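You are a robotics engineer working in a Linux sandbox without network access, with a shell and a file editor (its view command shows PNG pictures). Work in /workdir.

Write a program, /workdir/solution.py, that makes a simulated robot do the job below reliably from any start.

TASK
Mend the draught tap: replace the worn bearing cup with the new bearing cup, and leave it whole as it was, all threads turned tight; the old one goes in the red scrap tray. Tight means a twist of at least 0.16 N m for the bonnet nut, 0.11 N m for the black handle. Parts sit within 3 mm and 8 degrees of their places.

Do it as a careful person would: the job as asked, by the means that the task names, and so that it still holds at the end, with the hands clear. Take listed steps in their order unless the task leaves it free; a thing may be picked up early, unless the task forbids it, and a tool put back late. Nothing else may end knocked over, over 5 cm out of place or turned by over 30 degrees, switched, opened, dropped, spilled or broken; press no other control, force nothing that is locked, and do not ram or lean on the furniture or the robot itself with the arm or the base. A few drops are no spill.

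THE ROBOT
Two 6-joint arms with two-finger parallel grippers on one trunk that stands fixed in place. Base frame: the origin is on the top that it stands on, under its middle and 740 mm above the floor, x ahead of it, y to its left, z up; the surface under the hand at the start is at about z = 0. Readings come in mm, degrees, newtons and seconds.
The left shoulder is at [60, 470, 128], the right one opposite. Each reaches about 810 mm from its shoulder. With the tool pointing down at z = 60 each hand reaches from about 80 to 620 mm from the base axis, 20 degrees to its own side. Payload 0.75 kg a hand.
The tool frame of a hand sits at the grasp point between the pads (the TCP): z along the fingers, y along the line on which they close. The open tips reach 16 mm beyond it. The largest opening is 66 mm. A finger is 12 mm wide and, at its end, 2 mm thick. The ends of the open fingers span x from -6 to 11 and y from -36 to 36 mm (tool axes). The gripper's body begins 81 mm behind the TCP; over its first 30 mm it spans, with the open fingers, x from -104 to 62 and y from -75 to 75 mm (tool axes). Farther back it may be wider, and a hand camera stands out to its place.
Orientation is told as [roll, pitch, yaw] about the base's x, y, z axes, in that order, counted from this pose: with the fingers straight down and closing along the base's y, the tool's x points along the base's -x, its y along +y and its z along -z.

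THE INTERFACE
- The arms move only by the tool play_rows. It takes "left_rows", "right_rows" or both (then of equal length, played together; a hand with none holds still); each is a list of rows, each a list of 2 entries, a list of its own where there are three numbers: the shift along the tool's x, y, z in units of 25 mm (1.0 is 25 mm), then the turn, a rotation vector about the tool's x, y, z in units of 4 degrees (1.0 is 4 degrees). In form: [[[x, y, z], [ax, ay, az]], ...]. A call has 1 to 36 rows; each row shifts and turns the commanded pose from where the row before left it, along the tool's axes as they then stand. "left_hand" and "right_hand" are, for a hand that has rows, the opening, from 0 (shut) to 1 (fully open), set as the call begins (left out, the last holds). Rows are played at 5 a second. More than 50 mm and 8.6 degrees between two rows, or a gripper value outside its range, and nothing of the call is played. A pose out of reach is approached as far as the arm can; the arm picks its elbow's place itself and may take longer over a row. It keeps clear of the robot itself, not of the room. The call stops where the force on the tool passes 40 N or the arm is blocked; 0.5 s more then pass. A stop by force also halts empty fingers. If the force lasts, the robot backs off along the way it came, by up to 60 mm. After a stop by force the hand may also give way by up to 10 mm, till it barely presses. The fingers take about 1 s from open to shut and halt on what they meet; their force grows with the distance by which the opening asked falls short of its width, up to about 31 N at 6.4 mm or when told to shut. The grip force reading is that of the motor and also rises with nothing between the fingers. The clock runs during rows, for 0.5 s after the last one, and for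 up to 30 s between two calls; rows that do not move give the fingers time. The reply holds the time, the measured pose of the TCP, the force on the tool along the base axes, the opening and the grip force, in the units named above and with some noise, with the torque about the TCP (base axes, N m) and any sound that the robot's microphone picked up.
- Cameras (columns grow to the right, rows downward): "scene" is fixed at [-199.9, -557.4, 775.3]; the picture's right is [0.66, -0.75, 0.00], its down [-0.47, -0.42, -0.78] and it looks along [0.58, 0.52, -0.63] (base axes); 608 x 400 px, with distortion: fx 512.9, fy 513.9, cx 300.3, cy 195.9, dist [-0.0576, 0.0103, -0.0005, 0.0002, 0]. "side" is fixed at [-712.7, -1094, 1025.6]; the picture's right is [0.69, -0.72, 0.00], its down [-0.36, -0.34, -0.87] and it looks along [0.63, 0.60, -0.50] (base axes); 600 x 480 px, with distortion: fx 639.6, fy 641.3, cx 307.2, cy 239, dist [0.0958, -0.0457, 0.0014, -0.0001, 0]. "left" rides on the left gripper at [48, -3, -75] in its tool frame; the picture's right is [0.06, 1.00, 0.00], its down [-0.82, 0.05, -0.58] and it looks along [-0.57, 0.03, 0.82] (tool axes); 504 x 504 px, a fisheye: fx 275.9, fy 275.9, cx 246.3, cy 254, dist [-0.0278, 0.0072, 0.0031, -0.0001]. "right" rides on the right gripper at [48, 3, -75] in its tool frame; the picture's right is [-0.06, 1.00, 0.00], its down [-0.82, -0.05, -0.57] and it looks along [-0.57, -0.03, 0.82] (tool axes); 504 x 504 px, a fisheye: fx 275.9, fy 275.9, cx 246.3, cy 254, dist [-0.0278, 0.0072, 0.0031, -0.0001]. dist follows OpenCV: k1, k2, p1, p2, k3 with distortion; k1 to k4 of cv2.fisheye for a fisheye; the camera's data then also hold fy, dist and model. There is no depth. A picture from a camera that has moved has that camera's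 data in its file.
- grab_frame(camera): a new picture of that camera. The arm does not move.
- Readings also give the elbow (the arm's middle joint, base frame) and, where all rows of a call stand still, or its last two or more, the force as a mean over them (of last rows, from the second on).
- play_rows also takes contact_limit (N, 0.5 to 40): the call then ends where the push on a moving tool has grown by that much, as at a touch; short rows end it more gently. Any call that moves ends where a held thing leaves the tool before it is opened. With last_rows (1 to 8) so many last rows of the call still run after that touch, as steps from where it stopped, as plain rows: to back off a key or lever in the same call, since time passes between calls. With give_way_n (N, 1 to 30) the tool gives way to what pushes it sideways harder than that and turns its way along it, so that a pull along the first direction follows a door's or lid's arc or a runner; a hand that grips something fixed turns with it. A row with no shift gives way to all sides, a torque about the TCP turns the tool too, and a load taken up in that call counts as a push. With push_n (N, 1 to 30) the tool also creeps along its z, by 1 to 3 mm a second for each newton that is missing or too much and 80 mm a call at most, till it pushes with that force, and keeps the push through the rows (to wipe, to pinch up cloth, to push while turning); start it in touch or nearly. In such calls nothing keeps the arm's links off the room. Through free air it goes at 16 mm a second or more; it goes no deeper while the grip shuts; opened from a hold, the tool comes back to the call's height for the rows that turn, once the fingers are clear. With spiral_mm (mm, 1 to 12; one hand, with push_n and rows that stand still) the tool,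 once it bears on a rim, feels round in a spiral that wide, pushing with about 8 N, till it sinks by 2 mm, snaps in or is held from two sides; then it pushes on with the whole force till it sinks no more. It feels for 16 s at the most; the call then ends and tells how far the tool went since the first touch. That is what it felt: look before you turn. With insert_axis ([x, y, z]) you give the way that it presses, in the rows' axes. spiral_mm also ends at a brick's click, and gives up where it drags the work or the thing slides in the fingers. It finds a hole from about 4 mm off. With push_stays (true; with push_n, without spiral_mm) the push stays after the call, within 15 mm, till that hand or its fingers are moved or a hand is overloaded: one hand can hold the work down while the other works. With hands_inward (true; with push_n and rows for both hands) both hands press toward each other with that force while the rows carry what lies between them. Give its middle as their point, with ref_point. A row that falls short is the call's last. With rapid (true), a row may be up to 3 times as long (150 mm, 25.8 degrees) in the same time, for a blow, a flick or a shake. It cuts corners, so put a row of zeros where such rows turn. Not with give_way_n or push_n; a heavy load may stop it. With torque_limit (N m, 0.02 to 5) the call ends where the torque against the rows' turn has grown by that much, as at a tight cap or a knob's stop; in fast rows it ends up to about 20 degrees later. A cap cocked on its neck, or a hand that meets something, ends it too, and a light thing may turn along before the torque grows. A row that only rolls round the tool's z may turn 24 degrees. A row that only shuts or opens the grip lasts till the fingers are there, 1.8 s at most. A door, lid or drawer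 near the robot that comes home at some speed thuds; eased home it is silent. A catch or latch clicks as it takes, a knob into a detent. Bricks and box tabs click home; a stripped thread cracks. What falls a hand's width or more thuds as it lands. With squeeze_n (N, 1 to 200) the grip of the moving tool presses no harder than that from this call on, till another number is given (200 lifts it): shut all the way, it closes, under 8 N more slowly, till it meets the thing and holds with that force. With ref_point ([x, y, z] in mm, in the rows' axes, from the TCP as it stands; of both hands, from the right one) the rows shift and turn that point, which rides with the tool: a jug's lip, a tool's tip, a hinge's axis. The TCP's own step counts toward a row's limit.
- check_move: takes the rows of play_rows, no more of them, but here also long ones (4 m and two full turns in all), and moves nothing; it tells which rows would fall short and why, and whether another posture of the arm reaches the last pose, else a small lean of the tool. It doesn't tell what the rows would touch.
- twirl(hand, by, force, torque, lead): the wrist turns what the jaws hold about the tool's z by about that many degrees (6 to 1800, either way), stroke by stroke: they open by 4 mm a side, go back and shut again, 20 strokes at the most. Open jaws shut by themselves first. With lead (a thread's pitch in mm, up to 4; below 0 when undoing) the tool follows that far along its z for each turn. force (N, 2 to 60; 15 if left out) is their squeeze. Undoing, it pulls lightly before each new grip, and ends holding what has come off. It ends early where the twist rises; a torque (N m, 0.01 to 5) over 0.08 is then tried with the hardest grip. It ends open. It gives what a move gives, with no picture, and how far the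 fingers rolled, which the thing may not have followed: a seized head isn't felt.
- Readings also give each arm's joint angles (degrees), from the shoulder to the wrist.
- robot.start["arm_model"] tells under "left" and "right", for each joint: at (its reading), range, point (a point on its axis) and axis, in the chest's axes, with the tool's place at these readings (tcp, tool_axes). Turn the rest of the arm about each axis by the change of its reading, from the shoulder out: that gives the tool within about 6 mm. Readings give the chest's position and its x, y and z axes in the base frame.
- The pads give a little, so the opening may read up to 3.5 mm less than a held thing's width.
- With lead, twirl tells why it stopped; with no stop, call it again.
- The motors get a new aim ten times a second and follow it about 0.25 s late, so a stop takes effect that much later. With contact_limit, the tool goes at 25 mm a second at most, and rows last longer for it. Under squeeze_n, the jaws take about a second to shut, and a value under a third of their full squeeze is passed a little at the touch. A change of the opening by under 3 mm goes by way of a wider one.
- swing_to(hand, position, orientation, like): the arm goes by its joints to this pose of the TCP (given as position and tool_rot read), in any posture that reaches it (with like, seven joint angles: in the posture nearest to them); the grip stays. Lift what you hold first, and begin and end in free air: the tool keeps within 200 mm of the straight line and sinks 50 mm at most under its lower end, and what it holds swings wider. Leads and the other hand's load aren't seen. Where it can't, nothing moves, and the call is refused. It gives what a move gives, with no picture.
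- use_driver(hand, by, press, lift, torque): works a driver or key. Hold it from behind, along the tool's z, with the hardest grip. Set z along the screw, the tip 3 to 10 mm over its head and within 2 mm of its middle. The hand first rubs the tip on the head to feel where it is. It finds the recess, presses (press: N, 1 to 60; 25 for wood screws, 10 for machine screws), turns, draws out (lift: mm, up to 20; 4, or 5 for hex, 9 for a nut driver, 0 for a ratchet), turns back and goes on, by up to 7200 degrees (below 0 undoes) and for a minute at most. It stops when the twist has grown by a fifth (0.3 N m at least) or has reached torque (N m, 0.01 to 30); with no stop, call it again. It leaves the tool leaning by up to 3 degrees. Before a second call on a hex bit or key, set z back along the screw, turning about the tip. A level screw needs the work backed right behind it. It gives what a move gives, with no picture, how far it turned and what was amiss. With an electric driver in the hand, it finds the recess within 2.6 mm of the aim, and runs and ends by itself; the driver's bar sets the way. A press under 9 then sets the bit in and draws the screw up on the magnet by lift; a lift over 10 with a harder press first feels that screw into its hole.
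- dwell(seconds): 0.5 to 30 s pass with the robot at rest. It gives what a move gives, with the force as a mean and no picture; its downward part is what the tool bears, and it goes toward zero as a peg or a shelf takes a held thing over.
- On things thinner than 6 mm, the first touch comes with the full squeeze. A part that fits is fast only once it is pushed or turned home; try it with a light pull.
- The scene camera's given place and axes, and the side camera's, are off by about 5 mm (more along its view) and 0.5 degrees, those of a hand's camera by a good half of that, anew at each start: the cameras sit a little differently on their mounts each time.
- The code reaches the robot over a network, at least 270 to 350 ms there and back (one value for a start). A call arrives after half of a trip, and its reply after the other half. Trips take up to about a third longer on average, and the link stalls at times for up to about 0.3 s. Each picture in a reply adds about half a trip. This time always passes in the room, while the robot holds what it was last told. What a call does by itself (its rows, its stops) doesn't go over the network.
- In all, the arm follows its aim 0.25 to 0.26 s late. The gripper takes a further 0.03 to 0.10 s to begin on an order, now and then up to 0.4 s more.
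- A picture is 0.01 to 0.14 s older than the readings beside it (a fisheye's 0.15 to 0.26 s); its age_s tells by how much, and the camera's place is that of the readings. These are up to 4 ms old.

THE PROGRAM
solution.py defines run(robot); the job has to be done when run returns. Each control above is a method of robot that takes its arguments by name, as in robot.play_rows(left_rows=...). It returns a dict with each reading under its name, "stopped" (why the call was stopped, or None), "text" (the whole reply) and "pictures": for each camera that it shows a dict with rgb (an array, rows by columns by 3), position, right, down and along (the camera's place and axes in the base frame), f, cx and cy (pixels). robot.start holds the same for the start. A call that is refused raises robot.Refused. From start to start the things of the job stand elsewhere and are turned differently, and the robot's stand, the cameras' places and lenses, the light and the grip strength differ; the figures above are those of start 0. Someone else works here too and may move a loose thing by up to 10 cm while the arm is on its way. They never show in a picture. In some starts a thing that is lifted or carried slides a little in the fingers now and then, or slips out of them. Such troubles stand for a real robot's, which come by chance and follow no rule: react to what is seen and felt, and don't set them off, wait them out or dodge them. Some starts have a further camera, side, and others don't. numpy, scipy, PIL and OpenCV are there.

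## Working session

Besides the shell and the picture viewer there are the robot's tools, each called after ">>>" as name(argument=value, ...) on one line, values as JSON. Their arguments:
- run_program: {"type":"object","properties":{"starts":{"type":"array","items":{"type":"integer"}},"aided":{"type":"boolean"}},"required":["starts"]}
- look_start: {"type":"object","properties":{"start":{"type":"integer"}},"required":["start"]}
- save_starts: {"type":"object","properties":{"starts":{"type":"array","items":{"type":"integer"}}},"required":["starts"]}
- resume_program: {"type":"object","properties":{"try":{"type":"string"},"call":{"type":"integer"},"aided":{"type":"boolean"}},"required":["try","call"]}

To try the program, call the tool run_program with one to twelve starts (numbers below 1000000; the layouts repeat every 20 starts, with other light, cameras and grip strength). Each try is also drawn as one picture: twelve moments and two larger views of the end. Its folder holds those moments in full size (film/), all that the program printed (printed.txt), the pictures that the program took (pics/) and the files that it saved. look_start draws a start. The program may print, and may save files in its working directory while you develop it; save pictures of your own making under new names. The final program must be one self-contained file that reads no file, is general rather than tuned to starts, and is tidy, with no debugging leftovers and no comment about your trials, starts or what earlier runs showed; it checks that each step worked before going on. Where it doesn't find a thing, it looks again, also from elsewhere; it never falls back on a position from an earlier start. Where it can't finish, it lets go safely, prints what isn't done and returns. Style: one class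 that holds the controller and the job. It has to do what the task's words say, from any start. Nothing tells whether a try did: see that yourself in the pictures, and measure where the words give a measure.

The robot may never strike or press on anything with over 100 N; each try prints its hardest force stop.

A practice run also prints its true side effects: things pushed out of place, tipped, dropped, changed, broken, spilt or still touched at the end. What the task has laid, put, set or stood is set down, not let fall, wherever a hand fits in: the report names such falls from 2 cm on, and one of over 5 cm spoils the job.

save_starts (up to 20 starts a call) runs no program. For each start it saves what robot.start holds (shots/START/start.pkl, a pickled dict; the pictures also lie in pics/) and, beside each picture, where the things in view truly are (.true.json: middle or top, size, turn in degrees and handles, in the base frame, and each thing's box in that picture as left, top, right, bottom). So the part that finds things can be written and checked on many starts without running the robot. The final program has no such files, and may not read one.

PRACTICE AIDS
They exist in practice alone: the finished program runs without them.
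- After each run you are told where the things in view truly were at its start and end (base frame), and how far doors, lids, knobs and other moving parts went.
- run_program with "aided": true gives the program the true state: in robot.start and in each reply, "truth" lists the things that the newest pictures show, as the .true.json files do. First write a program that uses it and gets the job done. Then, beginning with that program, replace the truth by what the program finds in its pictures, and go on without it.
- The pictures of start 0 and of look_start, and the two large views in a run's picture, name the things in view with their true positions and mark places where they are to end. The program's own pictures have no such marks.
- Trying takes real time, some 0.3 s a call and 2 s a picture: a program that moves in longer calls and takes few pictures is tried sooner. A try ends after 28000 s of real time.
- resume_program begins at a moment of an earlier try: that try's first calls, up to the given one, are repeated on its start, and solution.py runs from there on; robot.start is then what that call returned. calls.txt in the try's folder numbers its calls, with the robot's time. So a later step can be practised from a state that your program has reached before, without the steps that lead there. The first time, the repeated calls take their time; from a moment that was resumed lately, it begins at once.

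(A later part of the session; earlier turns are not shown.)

>>> run_program(starts=[160,161,162,163,164,165,166,167,168,169,170,171], aided=true)

```text
start 160: the program ran to its end; ended at 1329 s after 636 calls; force stops 1, the hardest at 46 N; side effects: none; picture: runs/041_start160/film.png
truly, at the start (base frame, mm): new bearing cup middle [401.0, -24.0, 9.0], turned 54.0 degrees; brass collar middle [345.0, 70.0, 130.0], turned -90.0 degrees; bonnet nut middle [345.0, 70.0, 109.0], turned -90.0 degrees; black handle middle [345.0, 70.0, 174.0], turned -90.0 degrees; tap scrap top [208.0, -101.0, 4.0], turned 129.0 degrees; red scrap tray middle [208.0, -101.0, 14.0], turned 129.0 degrees; peg board middle [345.0, 320.0, 16.0], turned -90.0 degrees; leaflet middle [595.0, -271.0, 133.0], turned -100.0 degrees
truly, at the end (base frame, mm): new bearing cup middle [345.0, 70.0, 103.0], turned 79.0 degrees; brass collar middle [345.0, 70.0, 130.0], turned -116.0 degrees; bonnet nut middle [345.0, 70.0, 109.0], turned -36.0 degrees; black handle middle [345.0, 70.0, 174.0], turned -83.0 degrees; worn bearing cup middle [207.0, -103.0, 13.0], turned -72.0 degrees; tap scrap top [208.0, -101.0, 4.0], turned 129.0 degrees; peg board middle [345.0, 320.0, 16.0], turned -90.0 degrees; leaflet middle [595.0, -271.0, 133.0], turned -100.0 degrees
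Trying again: the brass collar left the fingers.
Trying again: the new bearing cup left the fingers.
Trying again: the friction washer left the fingers.
Trying again: the brass collar left the fingers.
Trying again: the left arm was stopped: stopped in row 3 (left hand): the force on the tool passed its limit at 46 N (the readings are from after the stop); the commanded pose is now the measured one.

start 161: the program ran to its end; ended at 1093 s after 480 calls; force stops 4, the hardest at 48 N; side effects: tap scrap tipped; tap scrap was pushed out of place; picture: runs/041_start161/film.png
truly, at the start (base frame, mm): new bearing cup middle [357.0, -128.0, 9.0], turned 139.0 degrees; brass collar middle [245.0, 20.0, 130.0], turned -90.0 degrees; bonnet nut middle [245.0, 20.0, 109.0], turned -90.0 degrees; black handle middle [245.0, 20.0, 174.0], turned -90.0 degrees; tap scrap top [255.0, -270.0, 4.0], turned -90.0 degrees; red scrap tray middle [255.0, -270.0, 14.0], turned -90.0 degrees; leaflet middle [549.0, -196.0, 133.0], turned -89.0 degrees; peg board middle [245.0, 270.0, 16.0], turned -90.0 degrees
truly, at the end (base frame, mm): 
Trying again: the black handle left the fingers.
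Trying again: the friction washer left the fingers.
Trying again: the fingers did not close on the friction washer.
Trying again: the right arm was stopped: stopped in row 3 (right hand): the force on the tool passed its limit at 42 N (the readings are from after the stop); the commanded pose is now the measured one.
Trying again: the fingers did not close on the friction washer.
Trying again: the right arm was stopped: stopped in row 4 (right hand): the force on the tool passed its limit at 43 N (the readings are from after the stop); the commanded pose is now the measured one.
Trying again: the right arm was stopped: stopped in row 12 (right hand): the force on the tool passed its limit at 44 N (the readings are from after the stop); the commanded pose is now the measured one.
Trying again: the right arm was stopped: stopped in row 3 (right hand): the force on the tool passed its limit at 48 N (the readings are from after the stop); the commanded pose is now the measured one.
Traceback (most recent call last):
  File "solution.py", line 1846, in run
    try: s.mend()
         ~~~~~~^^
  File "solution.py", line 1663, in mend
    self.attempt(*self.steps[0])
    ~~~~~~~~~~~~^^^^^^^^^^^^^^^^
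  File "solution.py", line 1654, in attempt
    raise Unfinished(trouble)
<run_path>.Unfinished: the right arm was stopped: stopped in row 3 (right hand): the force on the tool passed its limit at 48 N (the readings are from after the stop); the commanded pose is now the measured one

Giving up: the right arm was stopped: stopped in row 3 (right hand): the force on the tool passed its limit at 48 N (the readings are from after the stop); the commanded pose is now the measured one.
Not done: strip the friction washer, scrap the worn bearing cup, refit the new bearing cup, refit the friction washer, refit the bonnet nut, refit the brass collar, refit the black handle, straighten the black handle

start 162: the program ran to its end; ended at 650 s after 283 calls; force stops 6, the hardest at 44 N; side effects: none; picture: runs/041_start162/film.png
truly, at the start (base frame, mm): new bearing cup middle [393.0, -75.0, 9.0], turned 140.0 degrees; brass collar middle [345.0, 70.0, 130.0], turned -90.0 degrees; bonnet nut middle [345.0, 70.0, 109.0], turned -90.0 degrees; black handle middle [345.0, 70.0, 174.0], turned -90.0 degrees; tap scrap top [247.0, -130.0, 4.0], turned 34.0 degrees; red scrap tray middle [247.0, -130.0, 14.0], turned 34.0 degrees; peg board middle [345.0, 320.0, 16.0], turned -90.0 degrees; leaflet middle [605.0, -188.0, 133.0], turned -108.0 degrees
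truly, at the end (base frame, mm): ball lever middle [345.0, 70.0, 111.0], turned -86.0 degrees; new bearing cup middle [393.0, -75.0, 9.0], turned 140.0 degrees; brass collar middle [358.0, 51.0, 19.0], turned -138.0 degrees; bonnet nut middle [345.0, 70.0, 109.0], turned -90.0 degrees; black handle middle [236.0, 173.0, 38.0], turned -54.0 degrees; tap scrap top [247.0, -130.0, 4.0], turned 34.0 degrees; peg board middle [344.0, 320.0, 16.0], turned -90.0 degrees; red scrap tray middle [247.0, -130.0, 14.0], turned 34.0 degrees
Trying again: the brass collar left the fingers.
Trying again: the left arm was stopped: stopped in row 2 (left hand): the force on the tool passed its limit at 42 N (the readings are from after the stop); the commanded pose is now the measured one.
Trying again: the left arm was stopped: stopped in row 1 (left hand): the force on the tool passed its limit at 40 N (the readings are from after the stop); the commanded pose is now the measured one.
Trying again: the left arm was stopped: stopped in row 8 (left hand): the force on the tool passed its limit at 41 N (the readings are from after the stop); the commanded pose is now the measured one.
Trying again: the left arm was stopped: stopped in row 8 (left hand): the force on the tool passed its limit at 42 N (the readings are from after the stop); the commanded pose is now the measured one.
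Trying again: the left arm was stopped: stopped in row 8 (left hand): the force on the tool passed its limit at 44 N (the readings are from after the stop); the commanded pose is now the measured one.
Trying again: the left arm was stopped: stopped in row 9 (left hand): the force on the tool passed its limit at 42 N (the readings are from after the stop); the commanded pose is now the measured one.
Traceback (most recent call last):
  File "solution.py", line 1846, in run
    try: s.mend()
         ~~~~~~^^
  File "solution.py", line 1663, in mend
    self.attempt(*self.steps[0])
    ~~~~~~~~~~~~^^^^^^^^^^^^^^^^
  File "solution.py", line 1654, in attempt
    raise Unfinished(trouble)
<run_path>.Unfinished: the left arm was stopped: stopped in row 9 (left hand): the force on the tool passed its limit at 42 N (the readings are from after the stop); the commanded pose is now the measured one

Giving up: the left arm was stopped: stopped in row 9 (left hand): the force on the tool passed its limit at 42 N (the readings are from after the stop); the commanded pose is now the measured one.
Not done: strip the brass collar, strip the bonnet nut, strip the friction washer, scrap the worn bearing cup, refit the new bearing cup, refit the friction washer, refit the bonnet nut, refit the brass collar, refit the black handle, straighten the black handle

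start 163: the program ran to its end; ended at 1571 s after 719 calls; force stops 0; side effects: none; picture: runs/041_start163/film.png
truly, at the start (base frame, mm): new bearing cup middle [310.0, -230.0, 9.0], turned -139.0 degrees; brass collar middle [345.0, -30.0, 130.0], turned -90.0 degrees; bonnet nut middle [345.0, -30.0, 109.0], turned -90.0 degrees; black handle middle [345.0, -30.0, 174.0], turned -90.0 degrees; tap scrap top [355.0, -320.0, 4.0], turned -90.0 degrees; red scrap tray middle [355.0, -320.0, 14.0], turned -90.0 degrees; peg board middle [345.0, 220.0, 16.0], turned -90.0 degrees; leaflet middle [519.0, -348.0, 133.0], turned -91.0 degrees
truly, at the end (base frame, mm): new bearing cup middle [345.0, -29.0, 103.0], turned -10.0 degrees; brass collar middle [345.0, -30.0, 130.0], turned -55.0 degrees; bonnet nut middle [345.0, -30.0, 109.0], turned 34.0 degrees; black handle middle [345.0, -30.0, 174.0], turned -77.0 degrees; worn bearing cup middle [356.0, -317.0, 13.0], turned -33.0 degrees; tap scrap top [355.0, -320.0, 4.0], turned -90.0 degrees; red scrap tray middle [355.0, -320.0, 14.0], turned -90.0 degrees; leaflet middle [519.0, -348.0, 133.0], turned -91.0 degrees; peg board middle [345.0, 220.0, 16.0], turned -90.0 degrees
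Trying again: the new bearing cup left the fingers.
Trying again: the fingers did not close on the new bearing cup.
Trying again: the friction washer left the fingers.
Trying again: the right hand meets something on its way down.
Trying again: the bonnet nut left the fingers.
Trying again: the brass collar left the fingers.

start 164: the program ran to its end; ended at 44 s after 22 calls; force stops 0; side effects: none; picture: runs/041_start164/film.png
truly, at the start (base frame, mm): new bearing cup middle [333.0, -218.0, 9.0], turned -79.0 degrees; brass collar middle [345.0, 70.0, 130.0], turned -90.0 degrees; bonnet nut middle [345.0, 70.0, 109.0], turned -90.0 degrees; black handle middle [345.0, 70.0, 174.0], turned -90.0 degrees; tap scrap top [375.0, -56.0, 4.0], turned -84.0 degrees; red scrap tray middle [375.0, -56.0, 14.0], turned -84.0 degrees; peg board middle [345.0, 320.0, 16.0], turned -90.0 degrees; leaflet middle [603.0, -216.0, 133.0], turned -99.0 degrees
truly, at the end (base frame, mm): new bearing cup middle [333.0, -218.0, 9.0], turned -79.0 degrees; brass collar middle [345.0, 70.0, 130.0], turned -90.0 degrees; bonnet nut middle [345.0, 70.0, 109.0], turned -90.0 degrees; black handle middle [345.0, 70.0, 174.0], turned -90.0 degrees; tap scrap top [375.0, -56.0, 4.0], turned -84.0 degrees; peg board middle [345.0, 320.0, 16.0], turned -90.0 degrees; leaflet middle [603.0, -216.0, 133.0], turned -99.0 degrees; red scrap tray middle [375.0, -56.0, 14.0], turned -84.0 degrees
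Traceback (most recent call last):
  File "solution.py", line 1846, in run
    try: s.mend()
         ~~~~~~^^
  File "solution.py", line 1658, in mend
    self.orient(arm)
    ~~~~~~~~~~~^^^^^
  File "solution.py", line 1832, in g
    try: return f(self, *a, **k)
                ~^^^^^^^^^^^^^^^
  File "solution.py", line 1125, in orient
    raise Unfinished(f"the {arm.name} hand's camera did not find the tap")
<run_path>.Unfinished: the right hand's camera did not find the tap

Giving up: the right hand's camera did not find the tap.
Not done: strip the black handle, strip the brass collar, strip the bonnet nut, strip the friction washer, scrap the worn bearing cup, refit the new bearing cup, refit the friction washer, refit the bonnet nut, refit the brass collar, refit the black handle, straighten the black handle

start 165: the program ran to its end; ended at 1006 s after 481 calls; force stops 0; side effects: none; picture: runs/041_start165/film.png
truly, at the start (base frame, mm): new bearing cup middle [141.0, -136.0, 9.0], turned 158.0 degrees; brass collar middle [245.0, -30.0, 130.0], turned -90.0 degrees; bonnet nut middle [245.0, -30.0, 109.0], turned -90.0 degrees; black handle middle [245.0, -30.0, 174.0], turned -90.0 degrees; tap scrap top [275.0, -191.0, 4.0], turned 84.0 degrees; red scrap tray middle [275.0, -191.0, 14.0], turned 84.0 degrees; peg board middle [245.0, 220.0, 16.0], turned -90.0 degrees; leaflet middle [560.0, -202.0, 133.0], turned -88.0 degrees
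truly, at the end (base frame, mm): ball lever middle [245.0, -30.0, 111.0], turned -90.0 degrees; new bearing cup middle [74.0, 9.0, 9.0], turned -122.0 degrees; friction washer middle [25.0, -204.0, 4.0], turned -94.0 degrees; brass collar middle [95.0, -183.0, 6.0], turned -165.0 degrees; bonnet nut middle [277.0, -313.0, 16.0], turned -46.0 degrees; black handle middle [172.0, -197.0, 38.0], turned -66.0 degrees; worn bearing cup middle [278.0, -188.0, 13.0], turned -135.0 degrees; tap scrap top [275.0, -191.0, 4.0], turned 84.0 degrees; peg board middle [245.0, 220.0, 16.0], turned -90.0 degrees
Trying again: the black handle left the fingers.
Trying again: the friction washer left the fingers.
Trying again: the new bearing cup left the fingers.
Trying again: the right hand does not come to its place.
Trying again: the right hand does not come to its place.
Trying again: the right hand does not come to its place.
Trying again: the right hand does not come to its place.
Trying again: the right hand does not come to its place.
Trying again: the right hand does not come to its place.
Traceback (most recent call last):
  File "solution.py", line 1846, in run
    try: s.mend()
         ~~~~~~^^
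  File "solution.py", line 1663, in mend
    self.attempt(*self.steps[0])
    ~~~~~~~~~~~~^^^^^^^^^^^^^^^^
  File "solution.py", line 1654, in attempt
    raise Unfinished(trouble)
<run_path>.Unfinished: the right hand does not come to its place

Giving up: the right hand does not come to its place.
Not done: refit the new bearing cup, refit the friction washer, refit the bonnet nut, refit the brass collar, refit the black handle, straighten the black handle

start 166: the program ran to its end; ended at 807 s after 301 calls; force stops 0; side effects: none; picture: runs/041_start166/film.png
truly, at the start (base frame, mm): new bearing cup middle [381.0, -69.0, 9.0], turned 105.0 degrees; brass collar middle [345.0, 70.0, 130.0], turned -90.0 degrees; bonnet nut middle [345.0, 70.0, 109.0], turned -90.0 degrees; black handle middle [345.0, 70.0, 174.0], turned -90.0 degrees; tap scrap top [355.0, -220.0, 4.0], turned -90.0 degrees; red scrap tray middle [355.0, -220.0, 14.0], turned -90.0 degrees; peg board middle [345.0, 320.0, 16.0], turned -90.0 degrees; leaflet middle [597.0, -78.0, 133.0], turned -77.0 degrees
truly, at the end (base frame, mm): ball lever middle [345.0, 70.0, 111.0], turned -89.0 degrees; new bearing cup middle [381.0, -69.0, 9.0], turned 105.0 degrees; friction washer middle [345.0, 70.0, 115.0], turned -87.0 degrees; brass collar middle [202.0, 108.0, 6.0], turned 119.0 degrees; bonnet nut middle [-12.0, 458.0, 17.0], turned -59.0 degrees; black handle middle [235.0, 173.0, 38.0], turned -58.0 degrees; worn bearing cup middle [345.0, 70.0, 103.0], turned -87.0 degrees; tap scrap top [355.0, -220.0, 4.0], turned -90.0 degrees; peg board middle [345.0, 320.0, 16.0], turned -90.0 degrees; red scrap tray middle [355.0, -220.0, 14.0], turned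 -90.0 degrees
Trying again: the brass collar left the fingers.
Trying again: the bonnet nut left the fingers.
Trying again: the fingers did not close on the bonnet nut.
Trying again: the fingers did not close on the bonnet nut.
Trying again: the fingers did not close on the bonnet nut.
Trying again: the fingers did not close on the bonnet nut.
Trying again: the fingers did not close on the bonnet nut.
Trying again: the fingers did not close on the bonnet nut.
Traceback (most recent call last):
  File "solution.py", line 1846, in run
    try: s.mend()
         ~~~~~~^^
  File "solution.py", line 1663, in mend
    self.attempt(*self.steps[0])
    ~~~~~~~~~~~~^^^^^^^^^^^^^^^^
  File "solution.py", line 1654, in attempt
    raise Unfinished(trouble)
<run_path>.Unfinished: the fingers did not close on the bonnet nut

Giving up: the fingers did not close on the bonnet nut.
Not done: strip the bonnet nut, strip the friction washer, scrap the worn bearing cup, refit the new bearing cup, refit the friction washer, refit the bonnet nut, refit the brass collar, refit the black handle, straighten the black handle

start 167: the program ran to its end; ended at 1041 s after 425 calls; force stops 5, the hardest at 45 N; side effects: tap scrap tipped; tap scrap was pushed out of place; tap scrap is still touched; picture: runs/041_start167/film.png
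truly, at the start (base frame, mm): new bearing cup middle [235.0, -132.0, 9.0], turned -117.0 degrees; brass collar middle [345.0, 70.0, 130.0], turned -90.0 degrees; bonnet nut middle [345.0, 70.0, 109.0], turned -90.0 degrees; black handle middle [345.0, 70.0, 174.0], turned -90.0 degrees; tap scrap top [335.0, -89.0, 4.0], turned 80.0 degrees; red scrap tray middle [335.0, -89.0, 14.0], turned 80.0 degrees; peg board middle [345.0, 320.0, 16.0], turned -90.0 degrees; leaflet middle [607.0, -235.0, 133.0], turned -80.0 degrees
truly, at the end (base frame, mm): ball lever middle [345.0, 70.0, 111.0], turned -92.0 degrees; new bearing cup middle [263.0, -207.0, 9.0], turned -121.0 degrees; friction washer middle [97.0, 554.0, 11.0], turned -77.0 degrees; brass collar middle [201.0, 107.0, 6.0], turned 30.0 degrees; bonnet nut middle [456.0, 174.0, 16.0], turned -115.0 degrees; black handle middle [236.0, 173.0, 38.0], turned -61.0 degrees; worn bearing cup middle [345.0, 70.0, 104.0], turned -94.0 degrees; tap scrap top [209.0, -416.0, 312.0], turned 26.0 degrees; red scrap tray middle [217.0, -414.0, 317.0], turned 26.0 degrees; peg board middle [345.0, 320.0, 16.0], turned -90.0 degrees; leaflet middle [607.0, -235.0, 133.0], turned -80.0 degrees
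Trying again: the bonnet nut left the fingers.
Trying again: the friction washer left the fingers.
Trying again: the right arm was stopped: stopped in row 4 (right hand): the force on the tool passed its limit at 45 N (the readings are from after the stop); the commanded pose is now the measured one.
Trying again: the left arm was stopped: stopped in row 2 (left hand): the force on the tool passed its limit at 42 N (the readings are from after the stop); the commanded pose is now the measured one.
Trying again: the right arm was stopped: stopped in row 2 (right hand): the force on the tool passed its limit at 40 N (the readings are from after the stop); the commanded pose is now the measured one.
Trying again: the fingers did not close on the friction washer.
Trying again: the left arm was stopped: stopped in row 3 (left hand): the force on the tool passed its limit at 40 N (the readings are from after the stop); the commanded pose is now the measured one.
Trying again: the right arm was stopped: stopped in row 2 (right hand): the force on the tool passed its limit at 40 N (the readings are from after the stop); the commanded pose is now the measured one.
Traceback (most recent call last):
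  File "solution.py", line 1846, in run
    try: s.mend()
         ~~~~~~^^
  File "solution.py", line 1663, in mend
    self.attempt(*self.steps[0])
    ~~~~~~~~~~~~^^^^^^^^^^^^^^^^
  File "solution.py", line 1654, in attempt
    raise Unfinished(trouble)
<run_path>.Unfinished: the right arm was stopped: stopped in row 2 (right hand): the force on the tool passed its limit at 40 N (the readings are from after the stop); the commanded pose is now the measured one

Giving up: the right arm was stopped: stopped in row 2 (right hand): the force on the tool passed its limit at 40 N (the readings are from after the stop); the commanded pose is now the measured one.
Not done: strip the friction washer, scrap the worn bearing cup, refit the new bearing cup, refit the friction washer, refit the bonnet nut, refit the brass collar, refit the black handle, straighten the black handle

start 168: the program ran to its end; ended at 901 s after 377 calls; force stops 2, the hardest at 45 N; side effects: none; picture: runs/041_start168/film.png
truly, at the start (base frame, mm): new bearing cup middle [414.0, -35.0, 9.0], turned 34.0 degrees; brass collar middle [345.0, 70.0, 130.0], turned -90.0 degrees; bonnet nut middle [345.0, 70.0, 109.0], turned -90.0 degrees; black handle middle [345.0, 70.0, 174.0], turned -90.0 degrees; tap scrap top [355.0, -220.0, 4.0], turned -90.0 degrees; red scrap tray middle [355.0, -220.0, 14.0], turned -90.0 degrees; leaflet middle [559.0, -90.0, 133.0], turned -91.0 degrees; peg board middle [345.0, 320.0, 16.0], turned -90.0 degrees
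truly, at the end (base frame, mm): ball lever middle [345.0, 70.0, 111.0], turned -90.0 degrees; new bearing cup middle [414.0, -35.0, 9.0], turned 34.0 degrees; friction washer middle [345.0, 72.0, 149.0], turned -100.0 degrees; brass collar middle [202.0, 108.0, 6.0], turned 33.0 degrees; bonnet nut middle [200.0, 32.0, 16.0], turned -45.0 degrees; black handle middle [236.0, 173.0, 38.0], turned -66.0 degrees; worn bearing cup middle [345.0, 70.0, 104.0], turned -89.0 degrees; tap scrap top [328.0, -258.0, 4.0], turned -86.0 degrees; peg board middle [345.0, 320.0, 16.0], turned -90.0 degrees; red scrap tray middle [328.0, -258.0, 14.0], turned -86.0 degrees
Trying again: the friction washer left the fingers.
Trying again: the fingers did not close on the friction washer.
Trying again: the fingers did not close on the friction washer.
Trying again: the right arm was stopped: stopped in row 3 (right hand): the force on the tool passed its limit at 44 N (the readings are from after the stop); the commanded pose is now the measured one.
Trying again: the fingers did not close on the friction washer.
Trying again: the fingers did not close on the friction washer.
Trying again: the right arm was stopped: stopped in row 10 (right hand): the force on the tool passed its limit at 45 N (the readings are from after the stop); the commanded pose is now the measured one.
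Traceback (most recent call last):
  File "solution.py", line 1846, in run
    try: s.mend()
         ~~~~~~^^
  File "solution.py", line 1663, in mend
    self.attempt(*self.steps[0])
    ~~~~~~~~~~~~^^^^^^^^^^^^^^^^
  File "solution.py", line 1654, in attempt
    raise Unfinished(trouble)
<run_path>.Unfinished: the right arm was stopped: stopped in row 10 (right hand): the force on the tool passed its limit at 45 N (the readings are from after the stop); the commanded pose is now the measured one

Giving up: the right arm was stopped: stopped in row 10 (right hand): the force on the tool passed its limit at 45 N (the readings are from after the stop); the commanded pose is now the measured one.
Not done: strip the friction washer, scrap the worn bearing cup, refit the new bearing cup, refit the friction washer, refit the bonnet nut, refit the brass collar, refit the black handle, straighten the black handle

start 169: the program ran to its end; ended at 1344 s after 621 calls; force stops 5, the hardest at 44 N; side effects: tap cup worn was dropped, not set down; picture: runs/041_start169/film.png
truly, at the start (base frame, mm): new bearing cup middle [196.0, -228.0, 9.0], turned -1.0 degrees; brass collar middle [245.0, -30.0, 130.0], turned -90.0 degrees; bonnet nut middle [245.0, -30.0, 109.0], turned -90.0 degrees; black handle middle [245.0, -30.0, 174.0], turned -90.0 degrees; tap scrap top [255.0, -320.0, 4.0], turned -90.0 degrees; leaflet middle [507.0, -341.0, 133.0], turned -101.0 degrees; red scrap tray middle [255.0, -320.0, 14.0], turned -90.0 degrees; peg board middle [245.0, 220.0, 16.0], turned -90.0 degrees
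truly, at the end (base frame, mm): ball lever middle [245.0, -30.0, 111.0], turned -90.0 degrees; new bearing cup middle [245.0, -30.0, 103.0], turned -121.0 degrees; brass collar middle [177.0, -41.0, 6.0], turned -88.0 degrees; bonnet nut middle [245.0, -30.0, 109.0], turned 13.0 degrees; black handle middle [170.0, -159.0, 38.0], turned -63.0 degrees; worn bearing cup middle [252.0, -307.0, 13.0], turned -140.0 degrees; tap scrap top [255.0, -320.0, 4.0], turned -90.0 degrees; leaflet middle [507.0, -341.0, 133.0], turned -101.0 degrees; red scrap tray middle [255.0, -320.0, 14.0], turned -90.0 degrees; peg board middle [245.0, 220.0, 16.0], turned -90.0 degrees
Trying again: the worn bearing cup left the fingers.
Trying again: the new bearing cup left the fingers.
Trying again: the brass collar left the fingers.
Trying again: the right arm was stopped: stopped in row 3 (right hand): the force on the tool passed its limit at 42 N (the readings are from after the stop); the commanded pose is now the measured one.
Trying again: the right arm was stopped: stopped in row 8 (right hand): the force on the tool passed its limit at 41 N (the readings are from after the stop); the commanded pose is now the measured one.
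Trying again: the right arm was stopped: stopped in row 1 (right hand): the force on the tool passed its limit at 40 N (the readings are from after the stop); the commanded pose is now the measured one.
Trying again: the right arm was stopped: stopped in row 1 (right hand): the force on the tool passed its limit at 44 N (the readings are from after the stop); the commanded pose is now the measured one.
Trying again: the right hand meets something on its way down.
Trying again: the right arm was stopped: stopped in row 1 (right hand): the force on the tool passed its limit at 40 N (the readings are from after the stop); the commanded pose is now the measured one.
Traceback (most recent call last):
  File "solution.py", line 1846, in run
    try: s.mend()
         ~~~~~~^^
  File "solution.py", line 1663, in mend
    self.attempt(*self.steps[0])
    ~~~~~~~~~~~~^^^^^^^^^^^^^^^^
  File "solution.py", line 1654, in attempt
    raise Unfinished(trouble)
<run_path>.Unfinished: the right arm was stopped: stopped in row 1 (right hand): the force on the tool passed its limit at 40 N (the readings are from after the stop); the commanded pose is now the measured one

Giving up: the right arm was stopped: stopped in row 1 (right hand): the force on the tool passed its limit at 40 N (the readings are from after the stop); the commanded pose is now the measured one.
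Not done: refit the brass collar, refit the black handle, straighten the black handle

start 170: the program ran to its end; ended at 1642 s after 719 calls; force stops 0; side effects: tap handle on the floor; picture: runs/041_start170/film.png
truly, at the start (base frame, mm): new bearing cup middle [245.0, -148.0, 9.0], turned 34.0 degrees; brass collar middle [345.0, 70.0, 130.0], turned -90.0 degrees; bonnet nut middle [345.0, 70.0, 109.0], turned -90.0 degrees; black handle middle [345.0, 70.0, 174.0], turned -90.0 degrees; tap scrap top [355.0, -220.0, 4.0], turned -90.0 degrees; red scrap tray middle [355.0, -220.0, 14.0], turned -90.0 degrees; peg board middle [345.0, 320.0, 16.0], turned -90.0 degrees; leaflet middle [623.0, -92.0, 133.0], turned -92.0 degrees
truly, at the end (base frame, mm): ball lever middle [345.0, 70.0, 111.0], turned -90.0 degrees; new bearing cup middle [345.0, 70.0, 104.0], turned 48.0 degrees; brass collar middle [346.0, 69.0, 130.0], turned -90.0 degrees; bonnet nut middle [345.0, 70.0, 109.0], turned -102.0 degrees; black handle middle [-114.0, -136.0, -728.0], turned -15.0 degrees; worn bearing cup middle [356.0, -218.0, 13.0], turned -119.0 degrees; tap scrap top [355.0, -220.0, 4.0], turned -90.0 degrees; peg board middle [345.0, 320.0, 16.0], turned -90.0 degrees; red scrap tray middle [355.0, -220.0, 14.0], turned -90.0 degrees
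Trying again: the black handle left the fingers.
Trying again: the friction washer left the fingers.
Trying again: the bonnet nut left the fingers.
Trying again: the black handle left the fingers.
Traceback (most recent call last):
  File "solution.py", line 1846, in run
    try: s.mend()
         ~~~~~~^^
  File "solution.py", line 1663, in mend
    self.attempt(*self.steps[0])
    ~~~~~~~~~~~~^^^^^^^^^^^^^^^^
  File "solution.py", line 1650, in attempt
    return step(part)
  File "solution.py", line 1832, in g
    try: return f(self, *a, **k)
                ~^^^^^^^^^^^^^^^
  File "solution.py", line 1587, in refit
    taker = self.pick_up(part)
  File "solution.py", line 1832, in g
    try: return f(self, *a, **k)
                ~^^^^^^^^^^^^^^^
  File "solution.py", line 1362, in pick_up
    raise Unfinished(f"the {part.name} was not found")
<run_path>.Unfinished: the black handle was not found

Giving up: the black handle was not found.
Not done: refit the black handle, straighten the black handle

start 171: the program ran to its end; ended at 664 s after 283 calls; force stops 6, the hardest at 74 N; side effects: tap bonnet is still touched; picture: runs/041_start171/film.png
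truly, at the start (base frame, mm): new bearing cup middle [377.0, -157.0, 9.0], turned -31.0 degrees; brass collar middle [345.0, 20.0, 130.0], turned -90.0 degrees; bonnet nut middle [345.0, 20.0, 109.0], turned -90.0 degrees; black handle middle [345.0, 20.0, 174.0], turned -90.0 degrees; tap scrap top [221.0, -40.0, 4.0], turned -38.0 degrees; red scrap tray middle [221.0, -40.0, 14.0], turned -38.0 degrees; peg board middle [345.0, 270.0, 16.0], turned -90.0 degrees; leaflet middle [574.0, -218.0, 133.0], turned -95.0 degrees
truly, at the end (base frame, mm): ball lever middle [345.0, 20.0, 111.0], turned -87.0 degrees; new bearing cup middle [377.0, -157.0, 9.0], turned -31.0 degrees; friction washer middle [345.0, 20.0, 115.0], turned -89.0 degrees; brass collar middle [195.0, 77.0, 6.0], turned 58.0 degrees; bonnet nut middle [213.0, -9.0, 98.0], turned -147.0 degrees; black handle middle [185.0, 220.0, 12.0], turned -84.0 degrees; worn bearing cup middle [345.0, 20.0, 103.0], turned -89.0 degrees; tap scrap top [222.0, -46.0, 4.0], turned -38.0 degrees; red scrap tray middle [222.0, -46.0, 14.0], turned -38.0 degrees; peg board middle [345.0, 272.0, 16.0], turned -90.0 degrees; leaflet middle [574.0, -218.0, 133.0], turned -95.0 degrees
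Trying again: the black handle left the fingers.
Trying again: the bonnet nut left the fingers.
Trying again: something is in the way of the bonnet nut.
Trying again: the left arm was stopped: stopped in row 6 (left hand): the force on the tool passed its limit at 40 N (the readings are from after the stop); the commanded pose is now the measured one.
Trying again: the left arm was stopped: stopped in row 3 (left hand): the force on the tool passed its limit at 74 N (the readings are from after the stop); the commanded pose is now the measured one.
Trying again: the left arm was stopped: stopped in row 3 (left hand): the force on the tool passed its limit at 40 N (the readings are from after the stop); the commanded pose is now the measured one.
Trying again: the left arm was stopped: stopped in row 3 (left hand): the force on the tool passed its limit at 42 N (the readings are from after the stop); the commanded pose is now the measured one.
Trying again: the left arm was stopped: stopped in row 6 (left hand): the force on the tool passed its limit at 44 N (the readings are from after the stop); the commanded pose is now the measured one.
Traceback (most recent call last):
  File "solution.py", line 1846, in run
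    try: s.mend()
         ~~~~~~^^
  File "solution.py", line 1663, in mend
    self.attempt(*self.steps[0])
    ~~~~~~~~~~~~^^^^^^^^^^^^^^^^
  File "solution.py", line 1654, in attempt
    raise Unfinished(trouble)
<run_path>.Unfinished: the left arm was stopped: stopped in row 6 (left hand): the force on the tool passed its limit at 44 N (the readings are from after the stop); the commanded pose is now the measured one

Giving up: the left arm was stopped: stopped in row 6 (left hand): the force on the tool passed its limit at 44 N (the readings are from after the stop); the commanded pose is now the measured one.
Not done: strip the bonnet nut, strip the friction washer, scrap the worn bearing cup, refit the new bearing cup, refit the friction washer, refit the bonnet nut, refit the brass collar, refit the black handle, straighten the black handle
```

```bash
cd /workdir; ls; ls runs | tail -30; wc -l src/*.py; cat runs/041_start164/log.txt | head -60; cat runs/041_start164/printed.txt | head -40; ls runs/041_start164
```

```text
dev
pics
runs
shots
solution.py
src
start0
035_start211
036_start209
037_start209
038_start209
039_start140
039_start141
039_start143
039_start145
039_start147
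039_start149
039_start151
039_start153
040_start142
040_start143
040_start147
040_start149
040_start154
040_start157
041_start160
041_start161
041_start162
041_start163
041_start164
041_start165
041_start166
041_start167
041_start168
041_start169
041_start170
041_start171
   83 src/00_head.py
  265 src/10_geom.py
  270 src/20_cam.py
  222 src/25_parts.py
  302 src/30_arm.py
  543 src/40_job.py
 1685 total
orient [0 t=0] left
DROPS [('black handle', 'strip'), ('worn bearing cup', 'scrap'), ('brass collar', 'strip'), ('black handle', 'refit')]
orient [7 t=11] right
Traceback (most recent call last):
  File "solution.py", line 1846, in run
    try: s.mend()
         ~~~~~~^^
  File "solution.py", line 1658, in mend
    self.orient(arm)
    ~~~~~~~~~~~^^^^^
  File "solution.py", line 1832, in g
    try: return f(self, *a, **k)
                ~^^^^^^^^^^^^^^^
  File "solution.py", line 1125, in orient
    raise Unfinished(f"the {arm.name} hand's camera did not find the tap")
<run_path>.Unfinished: the right hand's camera did not find the tap

give_up [22 t=44] the right hand's camera did not find the tap
Giving up: the right hand's camera did not find the tap.
Not done: strip the black handle, strip the brass collar, strip the bonnet nut, strip the friction washer, scrap the worn bearing cup, refit the new bearing cup, refit the friction washer, refit the bonnet nut, refit the brass collar, refit the black handle, straighten the black handle
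end 22 43.8 cpu 6
Traceback (most recent call last):
  File "solution.py", line 1846, in run
    try: s.mend()
         ~~~~~~^^
  File "solution.py", line 1658, in mend
    self.orient(arm)
    ~~~~~~~~~~~^^^^^
  File "solution.py", line 1832, in g
    try: return f(self, *a, **k)
                ~^^^^^^^^^^^^^^^
  File "solution.py", line 1125, in orient
    raise Unfinished(f"the {arm.name} hand's camera did not find the tap")
<run_path>.Unfinished: the right hand's camera did not find the tap

Giving up: the right hand's camera did not find the tap.
Not done: strip the black handle, strip the brass collar, strip the bonnet nut, strip the friction washer, scrap the worn bearing cup, refit the new bearing cup, refit the friction washer, refit the bonnet nut, refit the brass collar, refit the black handle, straighten the black handle
calls.txt
chart.png
film
film.png
log.txt
pics
printed.txt
solution.py
trace.txt
v003_l_orient.pkl
v003_l_orient.png
v005_l_orient.pkl
v005_l_orient.png
v007_l_orient.pkl
v007_l_orient.png
v010_r_orient.pkl
v010_r_orient.png
v012_r_orient.pkl
v012_r_orient.png
v014_r_orient.pkl
v014_r_orient.png
v016_r_orient.pkl
v016_r_orient.png
v018_r_orient.pkl
v018_r_orient.png
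v020_r_orient.pkl
v020_r_orient.png
v022_r_orient.pkl
v022_r_orient.png
```

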